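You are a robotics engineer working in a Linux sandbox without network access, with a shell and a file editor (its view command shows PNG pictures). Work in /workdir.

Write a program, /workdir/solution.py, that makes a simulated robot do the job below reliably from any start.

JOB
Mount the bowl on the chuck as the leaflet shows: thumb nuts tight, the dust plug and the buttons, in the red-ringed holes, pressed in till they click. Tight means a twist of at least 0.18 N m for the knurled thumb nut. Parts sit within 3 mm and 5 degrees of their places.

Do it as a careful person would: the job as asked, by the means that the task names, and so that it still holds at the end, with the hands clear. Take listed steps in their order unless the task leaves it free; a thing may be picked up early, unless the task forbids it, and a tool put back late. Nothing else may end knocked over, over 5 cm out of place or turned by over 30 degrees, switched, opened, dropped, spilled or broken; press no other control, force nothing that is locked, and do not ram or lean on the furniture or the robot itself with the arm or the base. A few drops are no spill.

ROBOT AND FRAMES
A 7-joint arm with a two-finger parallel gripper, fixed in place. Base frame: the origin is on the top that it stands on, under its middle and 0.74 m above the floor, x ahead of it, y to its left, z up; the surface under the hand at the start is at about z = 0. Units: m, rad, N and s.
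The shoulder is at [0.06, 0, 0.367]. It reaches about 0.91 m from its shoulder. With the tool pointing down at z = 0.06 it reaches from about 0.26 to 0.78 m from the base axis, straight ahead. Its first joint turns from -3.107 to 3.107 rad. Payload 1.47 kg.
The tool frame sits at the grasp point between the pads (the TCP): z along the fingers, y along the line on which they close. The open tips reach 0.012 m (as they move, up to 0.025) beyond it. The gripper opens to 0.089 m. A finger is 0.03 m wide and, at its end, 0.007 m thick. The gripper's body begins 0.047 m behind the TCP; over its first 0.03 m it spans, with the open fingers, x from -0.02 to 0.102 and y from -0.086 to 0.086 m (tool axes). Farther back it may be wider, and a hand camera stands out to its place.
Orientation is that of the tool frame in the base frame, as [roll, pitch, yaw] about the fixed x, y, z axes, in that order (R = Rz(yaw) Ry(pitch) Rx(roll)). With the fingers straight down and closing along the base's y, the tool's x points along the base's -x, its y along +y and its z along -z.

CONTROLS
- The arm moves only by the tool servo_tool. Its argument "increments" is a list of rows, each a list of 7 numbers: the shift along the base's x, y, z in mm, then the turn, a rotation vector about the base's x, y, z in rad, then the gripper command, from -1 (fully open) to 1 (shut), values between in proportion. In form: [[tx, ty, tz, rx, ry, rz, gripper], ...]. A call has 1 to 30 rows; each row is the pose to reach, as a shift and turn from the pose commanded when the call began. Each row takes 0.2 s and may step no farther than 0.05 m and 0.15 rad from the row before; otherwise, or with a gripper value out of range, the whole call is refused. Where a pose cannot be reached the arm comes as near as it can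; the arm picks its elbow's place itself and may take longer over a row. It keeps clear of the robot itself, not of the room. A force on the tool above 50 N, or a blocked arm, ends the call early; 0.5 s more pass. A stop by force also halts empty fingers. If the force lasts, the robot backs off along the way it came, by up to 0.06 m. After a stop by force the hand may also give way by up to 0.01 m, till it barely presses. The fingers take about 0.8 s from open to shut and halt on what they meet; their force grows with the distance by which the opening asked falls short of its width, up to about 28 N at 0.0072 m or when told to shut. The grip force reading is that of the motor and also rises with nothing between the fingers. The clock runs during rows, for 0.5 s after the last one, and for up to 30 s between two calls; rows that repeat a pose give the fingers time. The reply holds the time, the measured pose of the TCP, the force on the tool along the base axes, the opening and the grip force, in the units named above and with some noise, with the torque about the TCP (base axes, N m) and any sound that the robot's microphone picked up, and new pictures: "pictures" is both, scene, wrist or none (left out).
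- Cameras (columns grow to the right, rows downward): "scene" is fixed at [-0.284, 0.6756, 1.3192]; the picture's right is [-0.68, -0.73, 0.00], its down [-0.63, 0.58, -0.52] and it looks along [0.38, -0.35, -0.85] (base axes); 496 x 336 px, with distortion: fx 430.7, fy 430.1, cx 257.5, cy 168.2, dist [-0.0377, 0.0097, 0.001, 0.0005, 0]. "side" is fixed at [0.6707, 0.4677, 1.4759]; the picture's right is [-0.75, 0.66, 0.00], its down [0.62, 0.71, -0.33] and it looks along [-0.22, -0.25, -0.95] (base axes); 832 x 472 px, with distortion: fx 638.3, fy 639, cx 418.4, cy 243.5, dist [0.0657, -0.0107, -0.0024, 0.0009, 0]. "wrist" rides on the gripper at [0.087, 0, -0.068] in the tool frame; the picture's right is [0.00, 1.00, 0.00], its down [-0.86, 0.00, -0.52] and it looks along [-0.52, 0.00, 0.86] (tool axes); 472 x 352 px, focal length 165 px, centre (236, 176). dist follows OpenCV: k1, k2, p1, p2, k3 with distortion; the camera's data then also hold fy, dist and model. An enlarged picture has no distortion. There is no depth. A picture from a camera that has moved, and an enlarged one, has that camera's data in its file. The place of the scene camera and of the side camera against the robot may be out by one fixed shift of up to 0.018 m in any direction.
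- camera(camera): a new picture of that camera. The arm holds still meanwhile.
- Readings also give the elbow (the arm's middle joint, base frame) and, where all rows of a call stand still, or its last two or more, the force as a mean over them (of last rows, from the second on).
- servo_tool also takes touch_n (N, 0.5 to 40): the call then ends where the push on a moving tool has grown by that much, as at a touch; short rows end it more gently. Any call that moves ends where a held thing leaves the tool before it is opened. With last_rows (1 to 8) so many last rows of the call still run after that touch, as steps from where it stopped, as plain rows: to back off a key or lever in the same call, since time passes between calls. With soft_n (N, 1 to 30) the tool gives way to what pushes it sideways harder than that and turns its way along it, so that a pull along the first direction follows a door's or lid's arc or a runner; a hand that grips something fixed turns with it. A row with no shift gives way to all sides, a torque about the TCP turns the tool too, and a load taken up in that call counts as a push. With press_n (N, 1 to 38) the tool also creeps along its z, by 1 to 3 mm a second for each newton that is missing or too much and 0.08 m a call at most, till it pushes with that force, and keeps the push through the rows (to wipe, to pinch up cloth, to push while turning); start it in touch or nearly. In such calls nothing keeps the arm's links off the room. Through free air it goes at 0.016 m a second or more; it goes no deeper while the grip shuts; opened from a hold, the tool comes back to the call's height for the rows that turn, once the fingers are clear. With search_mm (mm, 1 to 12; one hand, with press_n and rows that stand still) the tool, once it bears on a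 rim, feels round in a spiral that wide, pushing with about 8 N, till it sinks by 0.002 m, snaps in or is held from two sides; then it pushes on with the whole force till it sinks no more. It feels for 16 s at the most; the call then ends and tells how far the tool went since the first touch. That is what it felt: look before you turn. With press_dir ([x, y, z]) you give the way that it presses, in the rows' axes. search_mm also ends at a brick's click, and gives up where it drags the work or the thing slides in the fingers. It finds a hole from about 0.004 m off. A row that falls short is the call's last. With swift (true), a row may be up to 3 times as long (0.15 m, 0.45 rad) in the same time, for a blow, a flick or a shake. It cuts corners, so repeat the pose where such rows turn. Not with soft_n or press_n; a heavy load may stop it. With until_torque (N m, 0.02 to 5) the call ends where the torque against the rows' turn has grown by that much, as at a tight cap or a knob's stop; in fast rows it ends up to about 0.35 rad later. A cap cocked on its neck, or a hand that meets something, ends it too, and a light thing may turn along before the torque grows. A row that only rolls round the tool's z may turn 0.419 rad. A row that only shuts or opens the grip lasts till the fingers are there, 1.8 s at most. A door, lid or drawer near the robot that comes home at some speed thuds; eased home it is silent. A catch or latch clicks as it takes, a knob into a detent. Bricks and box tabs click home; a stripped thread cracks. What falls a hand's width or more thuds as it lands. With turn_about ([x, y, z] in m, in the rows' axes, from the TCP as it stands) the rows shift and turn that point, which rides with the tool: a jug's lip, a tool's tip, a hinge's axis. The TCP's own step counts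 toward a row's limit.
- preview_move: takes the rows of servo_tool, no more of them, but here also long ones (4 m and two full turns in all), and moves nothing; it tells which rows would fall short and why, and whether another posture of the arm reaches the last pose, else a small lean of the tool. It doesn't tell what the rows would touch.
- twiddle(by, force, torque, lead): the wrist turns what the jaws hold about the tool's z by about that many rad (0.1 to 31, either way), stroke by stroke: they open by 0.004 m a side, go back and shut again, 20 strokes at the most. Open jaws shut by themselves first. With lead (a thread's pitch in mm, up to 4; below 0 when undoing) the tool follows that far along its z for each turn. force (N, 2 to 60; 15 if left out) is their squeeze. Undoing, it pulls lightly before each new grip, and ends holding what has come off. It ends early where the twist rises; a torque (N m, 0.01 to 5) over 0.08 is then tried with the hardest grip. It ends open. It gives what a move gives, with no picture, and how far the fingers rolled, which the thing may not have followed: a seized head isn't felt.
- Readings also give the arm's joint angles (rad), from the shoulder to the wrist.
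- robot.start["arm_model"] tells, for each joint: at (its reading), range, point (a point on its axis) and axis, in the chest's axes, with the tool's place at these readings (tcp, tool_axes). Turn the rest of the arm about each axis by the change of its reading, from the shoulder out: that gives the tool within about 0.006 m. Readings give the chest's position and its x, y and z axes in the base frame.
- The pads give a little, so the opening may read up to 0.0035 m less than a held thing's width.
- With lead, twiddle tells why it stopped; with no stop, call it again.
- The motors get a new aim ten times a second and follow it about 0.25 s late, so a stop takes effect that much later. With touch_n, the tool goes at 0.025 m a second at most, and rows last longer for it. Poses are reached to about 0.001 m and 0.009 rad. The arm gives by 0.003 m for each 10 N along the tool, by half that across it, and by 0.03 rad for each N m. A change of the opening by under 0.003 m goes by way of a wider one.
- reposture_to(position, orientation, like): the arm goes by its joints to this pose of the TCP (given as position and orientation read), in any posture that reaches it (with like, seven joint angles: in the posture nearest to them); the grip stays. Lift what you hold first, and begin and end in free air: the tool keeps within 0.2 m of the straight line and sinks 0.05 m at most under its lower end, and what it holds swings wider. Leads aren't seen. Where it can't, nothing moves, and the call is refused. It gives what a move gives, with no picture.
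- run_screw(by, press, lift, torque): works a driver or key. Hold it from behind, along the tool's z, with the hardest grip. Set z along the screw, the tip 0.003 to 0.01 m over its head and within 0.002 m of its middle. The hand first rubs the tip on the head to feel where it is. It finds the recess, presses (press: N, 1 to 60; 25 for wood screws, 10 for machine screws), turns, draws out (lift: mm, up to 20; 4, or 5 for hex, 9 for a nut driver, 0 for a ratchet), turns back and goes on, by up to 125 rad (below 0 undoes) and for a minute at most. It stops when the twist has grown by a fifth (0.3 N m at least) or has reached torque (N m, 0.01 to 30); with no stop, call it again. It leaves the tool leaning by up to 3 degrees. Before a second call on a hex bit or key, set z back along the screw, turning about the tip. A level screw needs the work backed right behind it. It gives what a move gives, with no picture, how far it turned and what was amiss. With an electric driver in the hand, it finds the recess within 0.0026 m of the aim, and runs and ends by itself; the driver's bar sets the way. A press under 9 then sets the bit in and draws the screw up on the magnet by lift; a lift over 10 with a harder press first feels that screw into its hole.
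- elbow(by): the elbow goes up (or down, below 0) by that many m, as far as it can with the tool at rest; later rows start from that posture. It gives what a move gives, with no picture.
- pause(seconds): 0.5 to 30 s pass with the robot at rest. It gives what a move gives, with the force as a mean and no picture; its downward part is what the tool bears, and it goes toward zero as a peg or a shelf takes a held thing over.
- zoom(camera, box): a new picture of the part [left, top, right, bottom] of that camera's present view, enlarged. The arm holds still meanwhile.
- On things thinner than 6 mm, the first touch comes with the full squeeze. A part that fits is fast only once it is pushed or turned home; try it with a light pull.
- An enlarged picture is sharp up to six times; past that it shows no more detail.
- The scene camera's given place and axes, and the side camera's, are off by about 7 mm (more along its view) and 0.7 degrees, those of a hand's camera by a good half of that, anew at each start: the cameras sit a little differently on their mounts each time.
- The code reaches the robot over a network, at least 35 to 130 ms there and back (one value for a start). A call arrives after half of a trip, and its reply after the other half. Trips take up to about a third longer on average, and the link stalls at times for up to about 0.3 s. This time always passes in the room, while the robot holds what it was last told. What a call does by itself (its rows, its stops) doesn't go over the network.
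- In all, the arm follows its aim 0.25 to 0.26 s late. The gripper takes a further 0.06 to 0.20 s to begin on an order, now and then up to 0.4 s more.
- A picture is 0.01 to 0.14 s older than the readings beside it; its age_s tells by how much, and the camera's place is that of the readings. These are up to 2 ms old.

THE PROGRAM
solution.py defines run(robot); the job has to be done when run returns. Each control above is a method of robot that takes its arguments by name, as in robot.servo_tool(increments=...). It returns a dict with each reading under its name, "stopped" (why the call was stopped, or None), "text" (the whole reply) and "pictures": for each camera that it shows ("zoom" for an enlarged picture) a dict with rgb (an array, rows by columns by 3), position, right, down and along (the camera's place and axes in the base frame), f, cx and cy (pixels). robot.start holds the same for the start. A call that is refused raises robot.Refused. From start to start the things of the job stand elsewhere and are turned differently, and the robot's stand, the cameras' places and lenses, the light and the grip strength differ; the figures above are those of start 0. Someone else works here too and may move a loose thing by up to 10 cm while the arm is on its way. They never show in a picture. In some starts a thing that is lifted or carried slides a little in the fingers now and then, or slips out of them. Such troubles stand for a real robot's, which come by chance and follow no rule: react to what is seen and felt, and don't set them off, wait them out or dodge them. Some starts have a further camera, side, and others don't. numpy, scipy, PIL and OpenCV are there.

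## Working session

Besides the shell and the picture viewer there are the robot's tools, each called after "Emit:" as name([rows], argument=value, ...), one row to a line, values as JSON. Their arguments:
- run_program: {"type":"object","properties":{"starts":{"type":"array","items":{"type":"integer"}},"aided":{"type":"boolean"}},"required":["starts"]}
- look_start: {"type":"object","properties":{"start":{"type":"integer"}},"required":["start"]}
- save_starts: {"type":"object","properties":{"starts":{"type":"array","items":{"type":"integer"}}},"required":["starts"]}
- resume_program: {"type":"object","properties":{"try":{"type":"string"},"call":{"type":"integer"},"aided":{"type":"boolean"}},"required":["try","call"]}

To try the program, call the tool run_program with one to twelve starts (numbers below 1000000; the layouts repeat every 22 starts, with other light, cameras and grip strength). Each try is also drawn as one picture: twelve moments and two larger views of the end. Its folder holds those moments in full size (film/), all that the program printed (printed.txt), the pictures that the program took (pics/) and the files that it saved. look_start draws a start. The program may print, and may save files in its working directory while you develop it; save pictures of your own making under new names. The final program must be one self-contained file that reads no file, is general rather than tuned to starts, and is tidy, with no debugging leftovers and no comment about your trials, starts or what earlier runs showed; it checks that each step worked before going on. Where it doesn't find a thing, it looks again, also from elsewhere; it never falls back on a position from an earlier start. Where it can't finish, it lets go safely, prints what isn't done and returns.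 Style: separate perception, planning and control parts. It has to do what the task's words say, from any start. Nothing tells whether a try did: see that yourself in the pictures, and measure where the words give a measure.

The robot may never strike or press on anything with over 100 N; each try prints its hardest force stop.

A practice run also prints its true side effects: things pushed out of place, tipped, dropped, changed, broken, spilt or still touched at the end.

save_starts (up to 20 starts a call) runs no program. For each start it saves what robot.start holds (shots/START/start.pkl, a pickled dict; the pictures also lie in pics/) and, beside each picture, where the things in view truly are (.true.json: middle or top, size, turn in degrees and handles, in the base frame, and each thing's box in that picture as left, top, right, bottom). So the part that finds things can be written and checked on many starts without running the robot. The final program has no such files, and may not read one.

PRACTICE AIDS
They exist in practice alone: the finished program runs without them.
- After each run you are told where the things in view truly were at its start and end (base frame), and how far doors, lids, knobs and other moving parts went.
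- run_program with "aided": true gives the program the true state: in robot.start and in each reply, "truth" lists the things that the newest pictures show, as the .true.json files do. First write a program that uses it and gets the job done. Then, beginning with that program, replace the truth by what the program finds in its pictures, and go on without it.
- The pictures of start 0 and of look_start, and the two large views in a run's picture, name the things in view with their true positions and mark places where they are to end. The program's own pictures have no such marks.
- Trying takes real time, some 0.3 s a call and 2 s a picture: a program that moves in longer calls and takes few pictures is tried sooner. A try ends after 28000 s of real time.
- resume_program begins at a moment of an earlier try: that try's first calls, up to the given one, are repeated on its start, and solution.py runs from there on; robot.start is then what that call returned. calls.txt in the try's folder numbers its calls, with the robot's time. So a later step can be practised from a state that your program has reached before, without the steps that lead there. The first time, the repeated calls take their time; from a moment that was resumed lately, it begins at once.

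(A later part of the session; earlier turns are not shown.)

Emit:
run_program(starts=[120,121,122,123,124,125,126,127,128,129,130,131], aided=false)

```text
start 120: the program ran to its end; ended at 2090 s after 837 calls; force stops 0; side effects: none; picture: runs/052_start120/film.png
truly, at the start (base frame, m): bowl jaw middle [0.009, 0.29, 0.005], turned 91.0 degrees; bowl jaw middle [-0.239, 0.184, 0.005], turned -49.0 degrees; bowl jaw middle [0.001, 0.48, 0.005], turned 84.0 degrees; bowl jaw middle [-0.238, 0.437, 0.005], turned 54.0 degrees; upturned cherry bowl middle [0.532, 0.506, 0.035], turned 179.0 degrees; red dust plug middle [0.427, 0.059, 0.02], turned 57.0 degrees; knurled thumb nut middle [0.38, 0.409, 0.009], turned 80.0 degrees; rubber button middle [0.488, 0.087, 0.015], turned -162.0 degrees; rubber button middle [0.353, 0.452, 0.015], turned -163.0 degrees; knurled thumb nut middle [0.285, 0.53, 0.009], turned 161.0 degrees; rubber button middle [0.598, 0.155, 0.015], turned -55.0 degrees; rubber button middle [0.39, 0.308, 0.015], turned -110.0 degrees; knurled thumb nut middle [0.348, 0.611, 0.009], turned 128.0 degrees; rubber button middle [0.5, 0.352, 0.015], turned -48.0 degrees; rubber button middle [0.334, 0.527, 0.015], turned -11.0 degrees; knurled thumb nut middle [0.319, 0.467, 0.009], turned -76.0 degrees
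truly, at the end (base frame, m): bowl jaw middle [0.229, 0.261, 0.093], turned 178.0 degrees; bowl jaw middle [0.161, 0.33, 0.093], turned 90.0 degrees; bowl jaw middle [0.299, 0.331, 0.093], turned -88.0 degrees; bowl jaw middle [0.229, 0.399, 0.093], turned 2.0 degrees; upturned cherry bowl middle [0.23, 0.329, 0.133], turned 179.0 degrees; red dust plug middle [0.23, 0.33, 0.088], turned 116.0 degrees; knurled thumb nut middle [0.23, 0.284, 0.107], turned 118.0 degrees; rubber button middle [0.194, 0.411, 0.104], turned -102.0 degrees; rubber button middle [0.313, 0.297, 0.104], turned -29.0 degrees; knurled thumb nut middle [0.276, 0.33, 0.107], turned 20.0 degrees; rubber button middle [0.147, 0.297, 0.104], turned -10.0 degrees; rubber button middle [0.263, 0.247, 0.104], turned -168.0 degrees; knurled thumb nut middle [0.23, 0.376, 0.107], turned -176.0 degrees; rubber button middle [0.262, 0.413, 0.104], turned -33.0 degrees; rubber button middle [0.311, 0.365, 0.104], turned -26.0 degrees; knurled thumb nut middle [0.184, 0.33, 0.107], turned 155.0 degrees
All parts are mounted.

start 121: the program ran to its end; ended at 1771 s after 704 calls; force stops 0; side effects: bj jaw3 is still touched; picture: runs/052_start121/film.png
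truly, at the start (base frame, m): bowl jaw middle [0.006, 0.318, 0.005], turned 66.0 degrees; bowl jaw middle [-0.126, 0.41, 0.005], turned -135.0 degrees; bowl jaw middle [0.16, 0.414, 0.005], turned 146.0 degrees; bowl jaw middle [0.007, 0.573, 0.005], turned -44.0 degrees; upturned cherry bowl middle [0.649, 0.125, 0.035], turned -176.0 degrees; red dust plug middle [0.39, 0.262, 0.02], turned -75.0 degrees; knurled thumb nut middle [0.411, 0.184, 0.009], turned 51.0 degrees; rubber button middle [0.58, -0.243, 0.015], turned -146.0 degrees; rubber button middle [0.495, 0.176, 0.015], turned 113.0 degrees; knurled thumb nut middle [0.481, 0.291, 0.009], turned -15.0 degrees; rubber button middle [0.376, -0.202, 0.015], turned -136.0 degrees; rubber button middle [0.545, -0.175, 0.015], turned 51.0 degrees; knurled thumb nut middle [0.511, -0.002, 0.009], turned -94.0 degrees; rubber button middle [0.15, -0.052, 0.015], turned -52.0 degrees; rubber button middle [0.521, -0.268, 0.015], turned -101.0 degrees; knurled thumb nut middle [0.618, -0.079, 0.009], turned -177.0 degrees
truly, at the end (base frame, m): bowl jaw middle [0.303, 0.261, 0.093], turned -45.0 degrees; bowl jaw middle [0.205, 0.261, 0.093], turned 46.0 degrees; bowl jaw middle [0.304, 0.163, 0.093], turned -135.0 degrees; bowl jaw middle [0.205, 0.164, 0.093], turned 133.0 degrees; upturned cherry bowl middle [0.254, 0.212, 0.133], turned -146.0 degrees; red dust plug middle [0.254, 0.212, 0.088], turned -58.0 degrees; knurled thumb nut middle [0.222, 0.18, 0.107], turned -124.0 degrees; rubber button middle [0.219, 0.131, 0.104], turned 124.0 degrees; rubber button middle [0.337, 0.178, 0.104], turned 128.0 degrees; knurled thumb nut middle [0.287, 0.18, 0.107], turned -94.0 degrees; rubber button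 middle [0.288, 0.294, 0.104], turned -46.0 degrees; rubber button middle [0.219, 0.294, 0.104], turned 126.0 degrees; knurled thumb nut middle [0.287, 0.245, 0.107], turned -127.0 degrees; rubber button middle [0.336, 0.246, 0.104], turned -91.0 degrees; rubber button middle [0.172, 0.18, 0.104], turned -86.0 degrees; knurled thumb nut middle [0.222, 0.245, 0.107], turned -59.0 degrees
All parts are mounted.

start 122: the program ran to its end; ended at 1913 s after 777 calls; force stops 0; side effects: bj jaw3 is still touched; picture: runs/052_start122/film.png
truly, at the start (base frame, m): bowl jaw middle [0.078, 0.278, 0.005], turned 45.0 degrees; bowl jaw middle [-0.148, 0.248, 0.005], turned -127.0 degrees; bowl jaw middle [0.202, 0.458, 0.005], turned 54.0 degrees; bowl jaw middle [0.078, 0.606, 0.005], turned -34.0 degrees; upturned cherry bowl middle [0.658, -0.027, 0.035], turned -108.0 degrees; red dust plug middle [0.363, -0.189, 0.02], turned -12.0 degrees; knurled thumb nut middle [0.209, 0.083, 0.009], turned 71.0 degrees; rubber button middle [0.156, 0.016, 0.015], turned 129.0 degrees; rubber button middle [0.586, -0.211, 0.015], turned -23.0 degrees; knurled thumb nut middle [0.482, 0.157, 0.009], turned -100.0 degrees; rubber button middle [0.423, 0.032, 0.015], turned 60.0 degrees; rubber button middle [0.312, 0.053, 0.009], turned 49.0 degrees; knurled thumb nut middle [0.372, 0.081, 0.009], turned -3.0 degrees; rubber button middle [0.47, 0.315, 0.015], turned -127.0 degrees; rubber button middle [0.507, -0.226, 0.015], turned -105.0 degrees; knurled thumb nut middle [0.52, 0.075, 0.009], turned 106.0 degrees
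truly, at the end (base frame, m): bowl jaw middle [0.304, 0.164, 0.093], turned -134.0 degrees; bowl jaw middle [0.205, 0.26, 0.093], turned 46.0 degrees; bowl jaw middle [0.303, 0.261, 0.093], turned -46.0 degrees; bowl jaw middle [0.205, 0.164, 0.093], turned 133.0 degrees; upturned cherry bowl middle [0.254, 0.213, 0.133], turned -48.0 degrees; red dust plug middle [0.254, 0.212, 0.088], turned 110.0 degrees; knurled thumb nut middle [0.222, 0.18, 0.107], turned 165.0 degrees; rubber button middle [0.219, 0.294, 0.104], turned 83.0 degrees; rubber button middle [0.172, 0.18, 0.104], turned -24.0 degrees; knurled thumb nut middle [0.287, 0.245, 0.107], turned 0.0 degrees; rubber button middle [0.336, 0.246, 0.104], turned 91.0 degrees; rubber button middle [0.219, 0.131, 0.104], turned 103.0 degrees; knurled thumb nut middle [0.287, 0.18, 0.107], turned -142.0 degrees; rubber button middle [0.337, 0.179, 0.104], turned -127.0 degrees; rubber button middle [0.172, 0.245, 0.104], turned 0.0 degrees; knurled thumb nut middle [0.222, 0.245, 0.107], turned -157.0 degrees
All parts are mounted.

start 123: the program ran to its end; ended at 1941 s after 871 calls; force stops 0; side effects: none; picture: runs/052_start123/film.png
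truly, at the start (base frame, m): bowl jaw middle [0.19, 0.21, 0.005], turned 2.0 degrees; bowl jaw middle [0.208, 0.517, 0.005], turned -146.0 degrees; bowl jaw middle [0.391, 0.311, 0.005], turned -2.0 degrees; bowl jaw middle [0.42, 0.526, 0.005], turned 54.0 degrees; upturned cherry bowl middle [0.507, -0.343, 0.035], turned 7.0 degrees; red dust plug middle [0.444, -0.125, 0.02], turned -139.0 degrees; knurled thumb nut middle [0.425, -0.073, 0.009], turned -44.0 degrees; rubber button middle [0.266, -0.12, 0.015], turned -87.0 degrees; rubber button middle [0.221, -0.393, 0.015], turned -132.0 degrees; knurled thumb nut middle [0.469, 0.004, 0.009], turned 97.0 degrees; rubber button middle [0.377, -0.174, 0.015], turned 168.0 degrees; rubber button middle [0.157, -0.381, 0.015], turned -5.0 degrees; knurled thumb nut middle [0.532, 0.048, 0.009], turned 105.0 degrees; rubber button middle [0.456, -0.189, 0.015], turned -84.0 degrees; rubber button middle [0.26, -0.231, 0.015], turned -116.0 degrees; knurled thumb nut middle [0.459, 0.117, 0.009], turned 61.0 degrees
truly, at the end (base frame, m): bowl jaw middle [0.33, 0.001, 0.093], turned -180.0 degrees; bowl jaw middle [0.33, 0.139, 0.093], turned 0.0 degrees; bowl jaw middle [0.399, 0.069, 0.093], turned -92.0 degrees; bowl jaw middle [0.261, 0.07, 0.093], turned 90.0 degrees; upturned cherry bowl middle [0.331, 0.07, 0.133], turned 49.0 degrees; red dust plug middle [0.33, 0.07, 0.088], turned -123.0 degrees; knurled thumb nut middle [0.33, 0.024, 0.107], turned 46.0 degrees; rubber button middle [0.296, -0.013, 0.104], turned -57.0 degrees; rubber button middle [0.364, 0.152, 0.104], turned 146.0 degrees; knurled thumb nut middle [0.284, 0.07, 0.107], turned 39.0 degrees; rubber button middle [0.364,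 -0.012, 0.104], turned -147.0 degrees; rubber button middle [0.296, 0.152, 0.104], turned -124.0 degrees; knurled thumb nut middle [0.376, 0.07, 0.107], turned 102.0 degrees; rubber button middle [0.411, 0.034, 0.104], turned -54.0 degrees; rubber button middle [0.413, 0.102, 0.104], turned -56.0 degrees; knurled thumb nut middle [0.33, 0.116, 0.107], turned 33.0 degrees
All parts are mounted.

start 124: the program ran to its end; ended at 1937 s after 750 calls; force stops 0; side effects: none; picture: runs/052_start124/film.png
truly, at the start (base frame, m): bowl jaw middle [0.217, 0.121, 0.005], turned 87.0 degrees; bowl jaw middle [0.074, 0.274, 0.005], turned 81.0 degrees; bowl jaw middle [0.186, 0.459, 0.005], turned -1.0 degrees; bowl jaw middle [-0.031, 0.469, 0.005], turned -6.0 degrees; upturned cherry bowl middle [0.7, 0.545, 0.035], turned 72.0 degrees; red dust plug middle [0.453, 0.626, 0.02], turned -176.0 degrees; knurled thumb nut middle [0.654, 0.372, 0.009], turned -148.0 degrees; rubber button middle [0.621, 0.025, 0.015], turned 76.0 degrees; rubber button middle [0.841, 0.202, 0.015], turned 51.0 degrees; knurled thumb nut middle [0.373, 0.619, 0.009], turned -49.0 degrees; rubber button middle [0.533, 0.39, 0.015], turned 51.0 degrees; rubber button middle [0.578, 0.044, 0.015], turned 8.0 degrees; knurled thumb nut middle [0.485, 0.563, 0.009], turned -98.0 degrees; rubber button middle [0.607, -0.021, 0.015], turned 115.0 degrees; rubber button middle [0.551, 0.106, 0.015], turned 40.0 degrees; knurled thumb nut middle [0.411, 0.454, 0.009], turned 80.0 degrees
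truly, at the end (base frame, m): bowl jaw middle [0.399, 0.33, 0.093], turned -90.0 degrees; bowl jaw middle [0.33, 0.399, 0.093], turned 0.0 degrees; bowl jaw middle [0.33, 0.261, 0.093], turned 180.0 degrees; bowl jaw middle [0.261, 0.33, 0.093], turned 90.0 degrees; upturned cherry bowl middle [0.331, 0.33, 0.133], turned -60.0 degrees; red dust plug middle [0.33, 0.33, 0.088], turned 33.0 degrees; rubber button middle [0.364, 0.413, 0.104], turned 121.0 degrees; rubber button middle [0.248, 0.296, 0.104], turned -143.0 degrees; knurled thumb nut middle [0.376, 0.33, 0.107], turned -47.0 degrees; rubber button middle [0.296, 0.248, 0.104], turned 66.0 degrees; rubber button middle [0.412, 0.364, 0.104], turned 53.0 degrees; knurled thumb nut middle [0.33, 0.284, 0.107], turned 136.0 degrees; rubber button middle [0.296, 0.412, 0.104], turned 175.0 degrees; rubber button middle [0.412, 0.296, 0.104], turned 70.0 degrees; knurled thumb nut middle [0.284, 0.33, 0.107], turned 164.0 degrees; rubber button middle [0.364, 0.248, 0.104], turned -91.0 degrees
All parts are mounted.

start 125: the program ran to its end; ended at 1687 s after 713 calls; force stops 0; side effects: none; picture: runs/052_start125/film.png
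truly, at the start (base frame, m): bowl jaw middle [0.287, 0.179, 0.005], turned -36.0 degrees; bowl jaw middle [0.251, 0.46, 0.005], turned -67.0 degrees; bowl jaw middle [0.466, 0.159, 0.005], turned -111.0 degrees; bowl jaw middle [0.45, 0.43, 0.005], turned 95.0 degrees; upturned cherry bowl middle [0.567, -0.402, 0.035], turned -5.0 degrees; red dust plug middle [0.363, -0.523, 0.02], turned -74.0 degrees; knurled thumb nut middle [0.525, -0.154, 0.009], turned 66.0 degrees; rubber button middle [0.265, -0.523, 0.015], turned 146.0 degrees; rubber button middle [0.451, -0.173, 0.015], turned 161.0 degrees; knurled thumb nut middle [0.364, -0.401, 0.009], turned 94.0 degrees; rubber button middle [0.359, -0.16, 0.015], turned -52.0 degrees; rubber button middle [0.411, -0.32, 0.015], turned -68.0 degrees; knurled thumb nut middle [0.423, -0.379, 0.009], turned -98.0 degrees; rubber button middle [0.459, 0.01, 0.015], turned -99.0 degrees; rubber button middle [0.481, -0.055, 0.015], turned 24.0 degrees; knurled thumb nut middle [0.563, -0.098, 0.009], turned 15.0 degrees
truly, at the end (base frame, m): bowl jaw middle [0.399, -0.03, 0.093], turned -90.0 degrees; bowl jaw middle [0.33, -0.099, 0.093], turned 180.0 degrees; bowl jaw middle [0.33, 0.039, 0.093], turned 0.0 degrees; bowl jaw middle [0.261, -0.03, 0.093], turned 90.0 degrees; upturned cherry bowl middle [0.331, -0.03, 0.133], turned 55.0 degrees; red dust plug middle [0.33, -0.03, 0.088], turned -57.0 degrees; knurled thumb nut middle [0.376, -0.03, 0.107], turned 16.0 degrees; rubber button middle [0.296, -0.112, 0.104], turned 176.0 degrees; rubber button middle [0.413, 0.004, 0.104], turned -170.0 degrees; knurled thumb nut middle [0.33, -0.076, 0.107], turned 2.0 degrees; rubber button middle [0.248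, -0.064, 0.104], turned 11.0 degrees; rubber button middle [0.296, 0.052, 0.104], turned -9.0 degrees; knurled thumb nut middle [0.284, -0.03, 0.107], turned -165.0 degrees; rubber button middle [0.364, -0.112, 0.104], turned -132.0 degrees; rubber button middle [0.413, -0.064, 0.104], turned 9.0 degrees; knurled thumb nut middle [0.33, 0.016, 0.107], turned -34.0 degrees
All parts are mounted.

start 126: the program ran to its end; ended at 1795 s after 709 calls; force stops 0; side effects: none; picture: runs/052_start126/film.png
truly, at the start (base frame, m): bowl jaw middle [0.242, 0.182, 0.005], turned -12.0 degrees; bowl jaw middle [0.14, 0.374, 0.005], turned -126.0 degrees; bowl jaw middle [0.41, 0.165, 0.005], turned 80.0 degrees; bowl jaw middle [0.39, 0.377, 0.005], turned -68.0 degrees; upturned cherry bowl middle [0.38, -0.331, 0.035], turned -4.0 degrees; red dust plug middle [0.5, -0.066, 0.02], turned -2.0 degrees; knurled thumb nut middle [0.068, -0.262, 0.009], turned -47.0 degrees; rubber button middle [0.262, -0.188, 0.015], turned 98.0 degrees; rubber button middle [0.283, -0.493, 0.015], turned -29.0 degrees; knurled thumb nut middle [0.509, -0.127, 0.009], turned 134.0 degrees; rubber button middle [0.003, -0.363, 0.015], turned 82.0 degrees; rubber button middle [0.222, -0.54, 0.015], turned -15.0 degrees; knurled thumb nut middle [0.575, -0.305, 0.009], turned -112.0 degrees; rubber button middle [0.082, -0.448, 0.015], turned 143.0 degrees; rubber button middle [0.133, -0.138, 0.015], turned -68.0 degrees; knurled thumb nut middle [0.421, 0.034, 0.009], turned -165.0 degrees
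truly, at the end (base frame, m): bowl jaw middle [0.28, -0.099, 0.093], turned -180.0 degrees; bowl jaw middle [0.211, -0.031, 0.093], turned 92.0 degrees; bowl jaw middle [0.349, -0.03, 0.093], turned -90.0 degrees; bowl jaw middle [0.28, 0.039, 0.093], turned -1.0 degrees; upturned cherry bowl middle [0.281, -0.03, 0.133], turned -124.0 degrees; red dust plug middle [0.28, -0.03, 0.088], turned 119.0 degrees; knurled thumb nut middle [0.326, -0.03, 0.107], turned 25.0 degrees; rubber button middle [0.246, -0.112, 0.104], turned 173.0 degrees; rubber button middle [0.362, 0.004, 0.104], turned 46.0 degrees; knurled thumb nut middle [0.28, -0.076, 0.107], turned 90.0 degrees; rubber button middle [0.362, -0.064, 0.104], turned 172.0 degrees; rubber button middle [0.247, 0.052, 0.104], turned 15.0 degrees; knurled thumb nut middle [0.28, 0.016, 0.107], turned -60.0 degrees; rubber button middle [0.315, 0.051, 0.104], turned -128.0 degrees; rubber button middle [0.199, -0.066, 0.104], turned -107.0 degrees; knurled thumb nut middle [0.234, -0.03, 0.107], turned 146.0 degrees
All parts are mounted.

start 127: the program ran to its end; ended at 1762 s after 747 calls; force stops 0; side effects: none; picture: runs/052_start127/film.png
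truly, at the start (base frame, m): bowl jaw middle [0.244, 0.136, 0.005], turned -18.0 degrees; bowl jaw middle [0.197, 0.408, 0.005], turned -51.0 degrees; bowl jaw middle [0.433, 0.171, 0.005], turned -33.0 degrees; bowl jaw middle [0.446, 0.419, 0.005], turned 7.0 degrees; upturned cherry bowl middle [0.499, -0.358, 0.035], turned -90.0 degrees; red dust plug middle [0.065, -0.252, 0.02], turned 21.0 degrees; knurled thumb nut middle [0.514, -0.051, 0.009], turned -9.0 degrees; rubber button middle [0.254, -0.142, 0.015], turned 19.0 degrees; rubber button middle [0.172, -0.318, 0.015], turned -76.0 degrees; knurled thumb nut middle [0.441, -0.153, 0.009], turned 175.0 degrees; rubber button middle [0.101, -0.389, 0.015], turned -38.0 degrees; rubber button middle [0.472, -0.106, 0.015], turned 66.0 degrees; knurled thumb nut middle [0.502, 0.024, 0.009], turned 30.0 degrees; rubber button middle [0.564, -0.254, 0.015], turned 94.0 degrees; rubber button middle [0.414, -0.233, 0.015], turned 167.0 degrees; knurled thumb nut middle [0.342, -0.414, 0.009], turned 96.0 degrees
truly, at the end (base frame, m): bowl jaw middle [0.399, -0.03, 0.093], turned -90.0 degrees; bowl jaw middle [0.261, -0.03, 0.093], turned 90.0 degrees; bowl jaw middle [0.33, 0.039, 0.093], turned 0.0 degrees; bowl jaw middle [0.33, -0.099, 0.093], turned -180.0 degrees; upturned cherry bowl middle [0.33, -0.03, 0.133], turned -90.0 degrees; knurled thumb nut middle [0.284, -0.03, 0.107], turned -29.0 degrees; rubber button middle [0.364, -0.112, 0.104], turned 35.0 degrees; rubber button middle [0.296, 0.052, 0.104], turned 104.0 degrees; knurled thumb nut middle [0.376, -0.03, 0.107], turned -146.0 degrees; rubber button middle [0.247, -0.064, 0.104], turned 22.0 degrees; rubber button middle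 [0.364, 0.052, 0.104], turned -180.0 degrees; knurled thumb nut middle [0.33, 0.016, 0.107], turned -51.0 degrees; rubber button middle [0.248, 0.005, 0.104], turned 48.0 degrees; rubber button middle [0.413, 0.004, 0.104], turned -163.0 degrees; rubber button middle [0.296, -0.112, 0.104], turned 143.0 degrees; rubber button middle [0.413, -0.064, 0.104], turned 18.0 degrees
All parts are mounted.

start 128: the program ran to its end; ended at 1842 s after 776 calls; force stops 1, the hardest at 50 N; side effects: none; picture: runs/052_start128/film.png
truly, at the start (base frame, m): bowl jaw middle [0.21, 0.119, 0.005], turned 32.0 degrees; bowl jaw middle [0.112, 0.35, 0.005], turned 124.0 degrees; bowl jaw middle [0.392, 0.137, 0.005], turned 92.0 degrees; bowl jaw middle [0.323, 0.385, 0.005], turned 149.0 degrees; upturned cherry bowl middle [0.473, -0.505, 0.035], turned 79.0 degrees; red dust plug middle [0.411, -0.308, 0.02], turned -148.0 degrees; knurled thumb nut middle [0.456, -0.119, 0.009], turned -70.0 degrees; rubber button middle [0.065, -0.482, 0.015], turned 118.0 degrees; rubber button middle [0.059, -0.243, 0.015], turned 101.0 degrees; knurled thumb nut middle [0.563, -0.274, 0.009], turned -38.0 degrees; rubber button middle [0.461, -0.329, 0.015], turned -143.0 degrees; rubber button middle [0.368, -0.356, 0.015], turned 30.0 degrees; knurled thumb nut middle [0.494, -0.244, 0.009], turned -126.0 degrees; rubber button middle [0.264, -0.602, 0.015], turned -147.0 degrees; rubber button middle [0.276, -0.358, 0.015], turned -143.0 degrees; knurled thumb nut middle [0.321, -0.228, 0.009], turned 10.0 degrees
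truly, at the end (base frame, m): bowl jaw middle [0.279, -0.149, 0.093], turned 179.0 degrees; bowl jaw middle [0.28, -0.011, 0.093], turned -1.0 degrees; bowl jaw middle [0.349, -0.08, 0.093], turned -90.0 degrees; bowl jaw middle [0.211, -0.08, 0.093], turned 90.0 degrees; upturned cherry bowl middle [0.28, -0.08, 0.133], turned -86.0 degrees; red dust plug middle [0.28, -0.08, 0.088], turned -118.0 degrees; knurled thumb nut middle [0.28, -0.126, 0.107], turned -131.0 degrees; rubber button middle [0.247, 0.002, 0.104], turned -152.0 degrees; rubber button middle [0.313, -0.163, 0.104], turned 160.0 degrees; knurled thumb nut middle [0.28, -0.034, 0.107], turned -176.0 degrees; rubber button middle [0.315, 0.001, 0.104], turned -112.0 degrees; rubber button middle [0.362, -0.047, 0.104], turned 90.0 degrees; knurled thumb nut middle [0.326, -0.08, 0.107], turned -8.0 degrees; rubber button middle [0.198, -0.114, 0.104], turned 48.0 degrees; rubber button middle [0.362, -0.115, 0.104], turned -83.0 degrees; knurled thumb nut middle [0.234, -0.08, 0.107], turned -137.0 degrees
All parts are mounted.

start 129: the program ran to its end; ended at 1747 s after 725 calls; force stops 0; side effects: none; picture: runs/052_start129/film.png
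truly, at the start (base frame, m): bowl jaw middle [0.187, 0.26, 0.005], turned -117.0 degrees; bowl jaw middle [0.137, 0.5, 0.005], turned -179.0 degrees; bowl jaw middle [0.445, 0.307, 0.005], turned -50.0 degrees; bowl jaw middle [0.371, 0.528, 0.005], turned 25.0 degrees; upturned cherry bowl middle [0.533, -0.243, 0.035], turned 36.0 degrees; red dust plug middle [0.503, -0.092, 0.02], turned 173.0 degrees; knurled thumb nut middle [0.356, -0.12, 0.009], turned -172.0 degrees; rubber button middle [0.446, -0.099, 0.015], turned -41.0 degrees; rubber button middle [0.151, -0.293, 0.015], turned -141.0 degrees; knurled thumb nut middle [0.526, 0.091, 0.009], turned -122.0 degrees; rubber button middle [0.353, -0.315, 0.015], turned -48.0 degrees; rubber button middle [0.121, -0.395, 0.015], turned -15.0 degrees; knurled thumb nut middle [0.541, 0.036, 0.009], turned 95.0 degrees; rubber button middle [0.348, -0.273, 0.015], turned -171.0 degrees; rubber button middle [0.081, -0.28, 0.015], turned 145.0 degrees; knurled thumb nut middle [0.326, -0.231, 0.009], turned 170.0 degrees
truly, at the end (base frame, m): bowl jaw middle [0.399, 0.07, 0.093], turned -89.0 degrees; bowl jaw middle [0.33, 0.001, 0.093], turned 180.0 degrees; bowl jaw middle [0.33, 0.139, 0.093], turned 0.0 degrees; bowl jaw middle [0.261, 0.07, 0.093], turned 89.0 degrees; upturned cherry bowl middle [0.331, 0.07, 0.133], turned 156.0 degrees; red dust plug middle [0.33, 0.07, 0.088], turned -160.0 degrees; knurled thumb nut middle [0.376, 0.07, 0.107], turned 73.0 degrees; rubber button middle [0.413, 0.037, 0.104], turned -26.0 degrees; rubber button middle [0.247, 0.036, 0.104], turned -97.0 degrees; knurled thumb nut middle [0.33, 0.116, 0.107], turned -35.0 degrees; rubber button middle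 [0.248, 0.104, 0.104], turned 27.0 degrees; rubber button middle [0.364, -0.012, 0.104], turned 59.0 degrees; knurled thumb nut middle [0.284, 0.07, 0.107], turned -167.0 degrees; rubber button middle [0.296, 0.152, 0.104], turned -96.0 degrees; rubber button middle [0.296, -0.012, 0.104], turned -125.0 degrees; knurled thumb nut middle [0.33, 0.024, 0.107], turned 122.0 degrees
All parts are mounted.

start 130: the program ran to its end; ended at 2684 s after 1300 calls; force stops 0; side effects: none; picture: runs/052_start130/film.png
truly, at the start (base frame, m): bowl jaw middle [0.242, 0.18, 0.005], turned -103.0 degrees; bowl jaw middle [0.056, 0.284, 0.005], turned 74.0 degrees; bowl jaw middle [0.4, 0.16, 0.005], turned -4.0 degrees; bowl jaw middle [0.449, 0.456, 0.005], turned 1.0 degrees; upturned cherry bowl middle [0.508, -0.332, 0.035], turned 159.0 degrees; red dust plug middle [0.052, -0.344, 0.02], turned 7.0 degrees; knurled thumb nut middle [0.448, -0.049, 0.009], turned 102.0 degrees; rubber button middle [0.227, -0.154, 0.015], turned 132.0 degrees; rubber button middle [0.251, -0.212, 0.009], turned 94.0 degrees; knurled thumb nut middle [0.509, -0.107, 0.009], turned -99.0 degrees; rubber button middle [0.289, -0.223, 0.015], turned 34.0 degrees; rubber button middle [0.101, -0.346, 0.015], turned 162.0 degrees; knurled thumb nut middle [0.469, 0.006, 0.009], turned -173.0 degrees; rubber button middle [0.358, -0.275, 0.015], turned -131.0 degrees; rubber button middle [0.1, -0.45, 0.015], turned 98.0 degrees; knurled thumb nut middle [0.424, -0.194, 0.009], turned -159.0 degrees
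truly, at the end (base frame, m): bowl jaw middle [0.28, -0.099, 0.093], turned 180.0 degrees; bowl jaw middle [0.211, -0.03, 0.093], turned 89.0 degrees; bowl jaw middle [0.349, -0.03, 0.093], turned -90.0 degrees; bowl jaw middle [0.28, 0.039, 0.093], turned 0.0 degrees; upturned cherry bowl middle [0.508, -0.332, 0.035], turned 159.0 degrees; red dust plug middle [0.28, -0.03, 0.088], turned 82.0 degrees; knurled thumb nut middle [0.28, -0.076, 0.107], turned 7.0 degrees; rubber button middle [0.183, -0.136, 0.009], turned 70.0 degrees; rubber button middle [0.198, 0.005, 0.104], turned 3.0 degrees; knurled thumb nut middle [0.234, -0.03, 0.107], turned -106.0 degrees; rubber button middle [0.246, -0.112, 0.104], turned 49.0 degrees; rubber button middle [0.362, 0.004, 0.104], turned -114.0 degrees; knurled thumb nut middle [0.326, -0.03, 0.107], turned 108.0 degrees; rubber button middle [0.362, -0.064, 0.104], turned -101.0 degrees; rubber button middle [0.314, 0.052, 0.104], turned -157.0 degrees; knurled thumb nut middle [0.28, 0.016, 0.107], turned 18.0 degrees
Stuck: a button could not be mounted. Not mounted: button (1), bowl (1).

start 131: the program ran to its end; ended at 1746 s after 691 calls; force stops 0; side effects: none; picture: runs/052_start131/film.png
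truly, at the start (base frame, m): bowl jaw middle [0.182, 0.191, 0.005], turned -5.0 degrees; bowl jaw middle [0.241, 0.425, 0.005], turned -116.0 degrees; bowl jaw middle [0.378, 0.155, 0.005], turned -16.0 degrees; bowl jaw middle [0.413, 0.448, 0.005], turned 90.0 degrees; upturned cherry bowl middle [0.485, -0.399, 0.035], turned 8.0 degrees; red dust plug middle [0.047, -0.226, 0.02], turned 46.0 degrees; knurled thumb nut middle [0.542, -0.036, 0.009], turned 106.0 degrees; rubber button middle [0.358, -0.384, 0.015], turned -118.0 degrees; rubber button middle [0.093, -0.254, 0.015], turned 58.0 degrees; knurled thumb nut middle [0.432, -0.129, 0.009], turned 85.0 degrees; rubber button middle [0.092, -0.469, 0.015], turned -79.0 degrees; rubber button middle [0.234, -0.516, 0.015], turned 91.0 degrees; knurled thumb nut middle [0.476, -0.015, 0.009], turned -165.0 degrees; rubber button middle [0.094, -0.308, 0.015], turned 1.0 degrees; rubber button middle [0.412, -0.254, 0.015], turned 155.0 degrees; knurled thumb nut middle [0.574, -0.167, 0.009], turned 16.0 degrees
truly, at the end (base frame, m): bowl jaw middle [0.33, 0.039, 0.093], turned 0.0 degrees; bowl jaw middle [0.261, -0.03, 0.093], turned 90.0 degrees; bowl jaw middle [0.399, -0.03, 0.093], turned -90.0 degrees; bowl jaw middle [0.33, -0.099, 0.093], turned -180.0 degrees; upturned cherry bowl middle [0.329, -0.03, 0.133], turned -7.0 degrees; red dust plug middle [0.33, -0.03, 0.088], turned 121.0 degrees; knurled thumb nut middle [0.376, -0.03, 0.107], turned 55.0 degrees; rubber button middle [0.364, 0.053, 0.104], turned -14.0 degrees; rubber button middle [0.412, 0.004, 0.104], turned 133.0 degrees; knurled thumb nut middle [0.33, 0.016, 0.107], turned 118.0 degrees; rubber button middle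 [0.364, -0.112, 0.104], turned -3.0 degrees; rubber button middle [0.248, -0.064, 0.104], turned 121.0 degrees; knurled thumb nut middle [0.33, -0.076, 0.107], turned 165.0 degrees; rubber button middle [0.296, 0.052, 0.104], turned 92.0 degrees; rubber button middle [0.412, -0.064, 0.104], turned -175.0 degrees; knurled thumb nut middle [0.284, -0.03, 0.107], turned -124.0 degrees
All parts are mounted.
```

View /workdir/runs/052_start130/film.png

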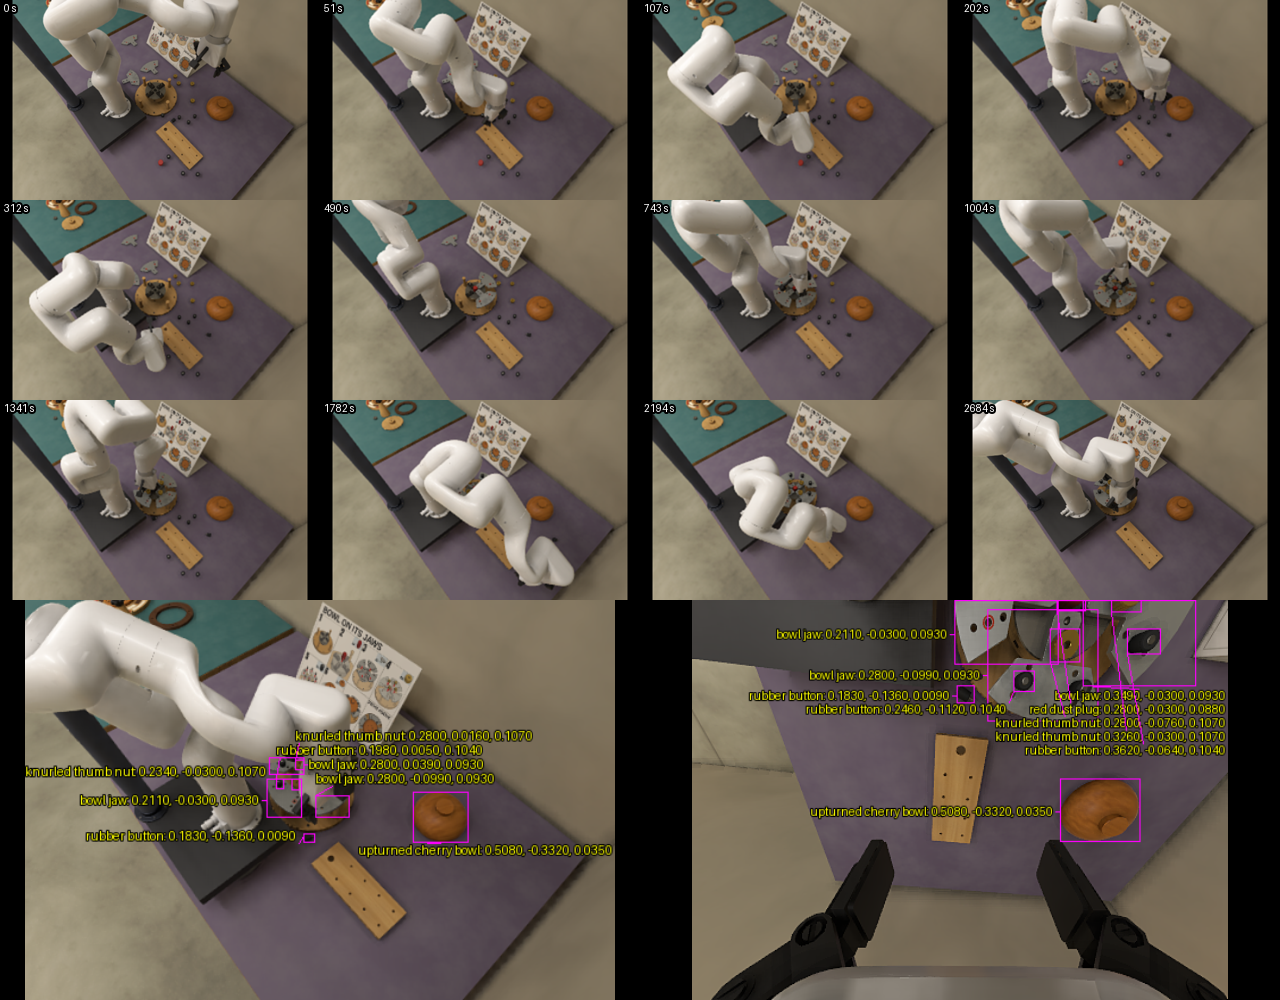

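```bash
cd /workdir && ls runs/052_start130 && cat runs/052_start130/printed.txt && head -5 runs/052_start130/calls.txt && ls runs/052_start130/pics | wc -l
```

```text
calls.txt
film
film.png
pics
printed.txt
solution.py
Stuck: a button could not be mounted. Not mounted: button (1), bowl (1).
1 2.6 s reposture_to
2 2.7 s zoom
3 2.9 s zoom
4 4.3 s reposture_to
5 4.5 s zoom
758
```

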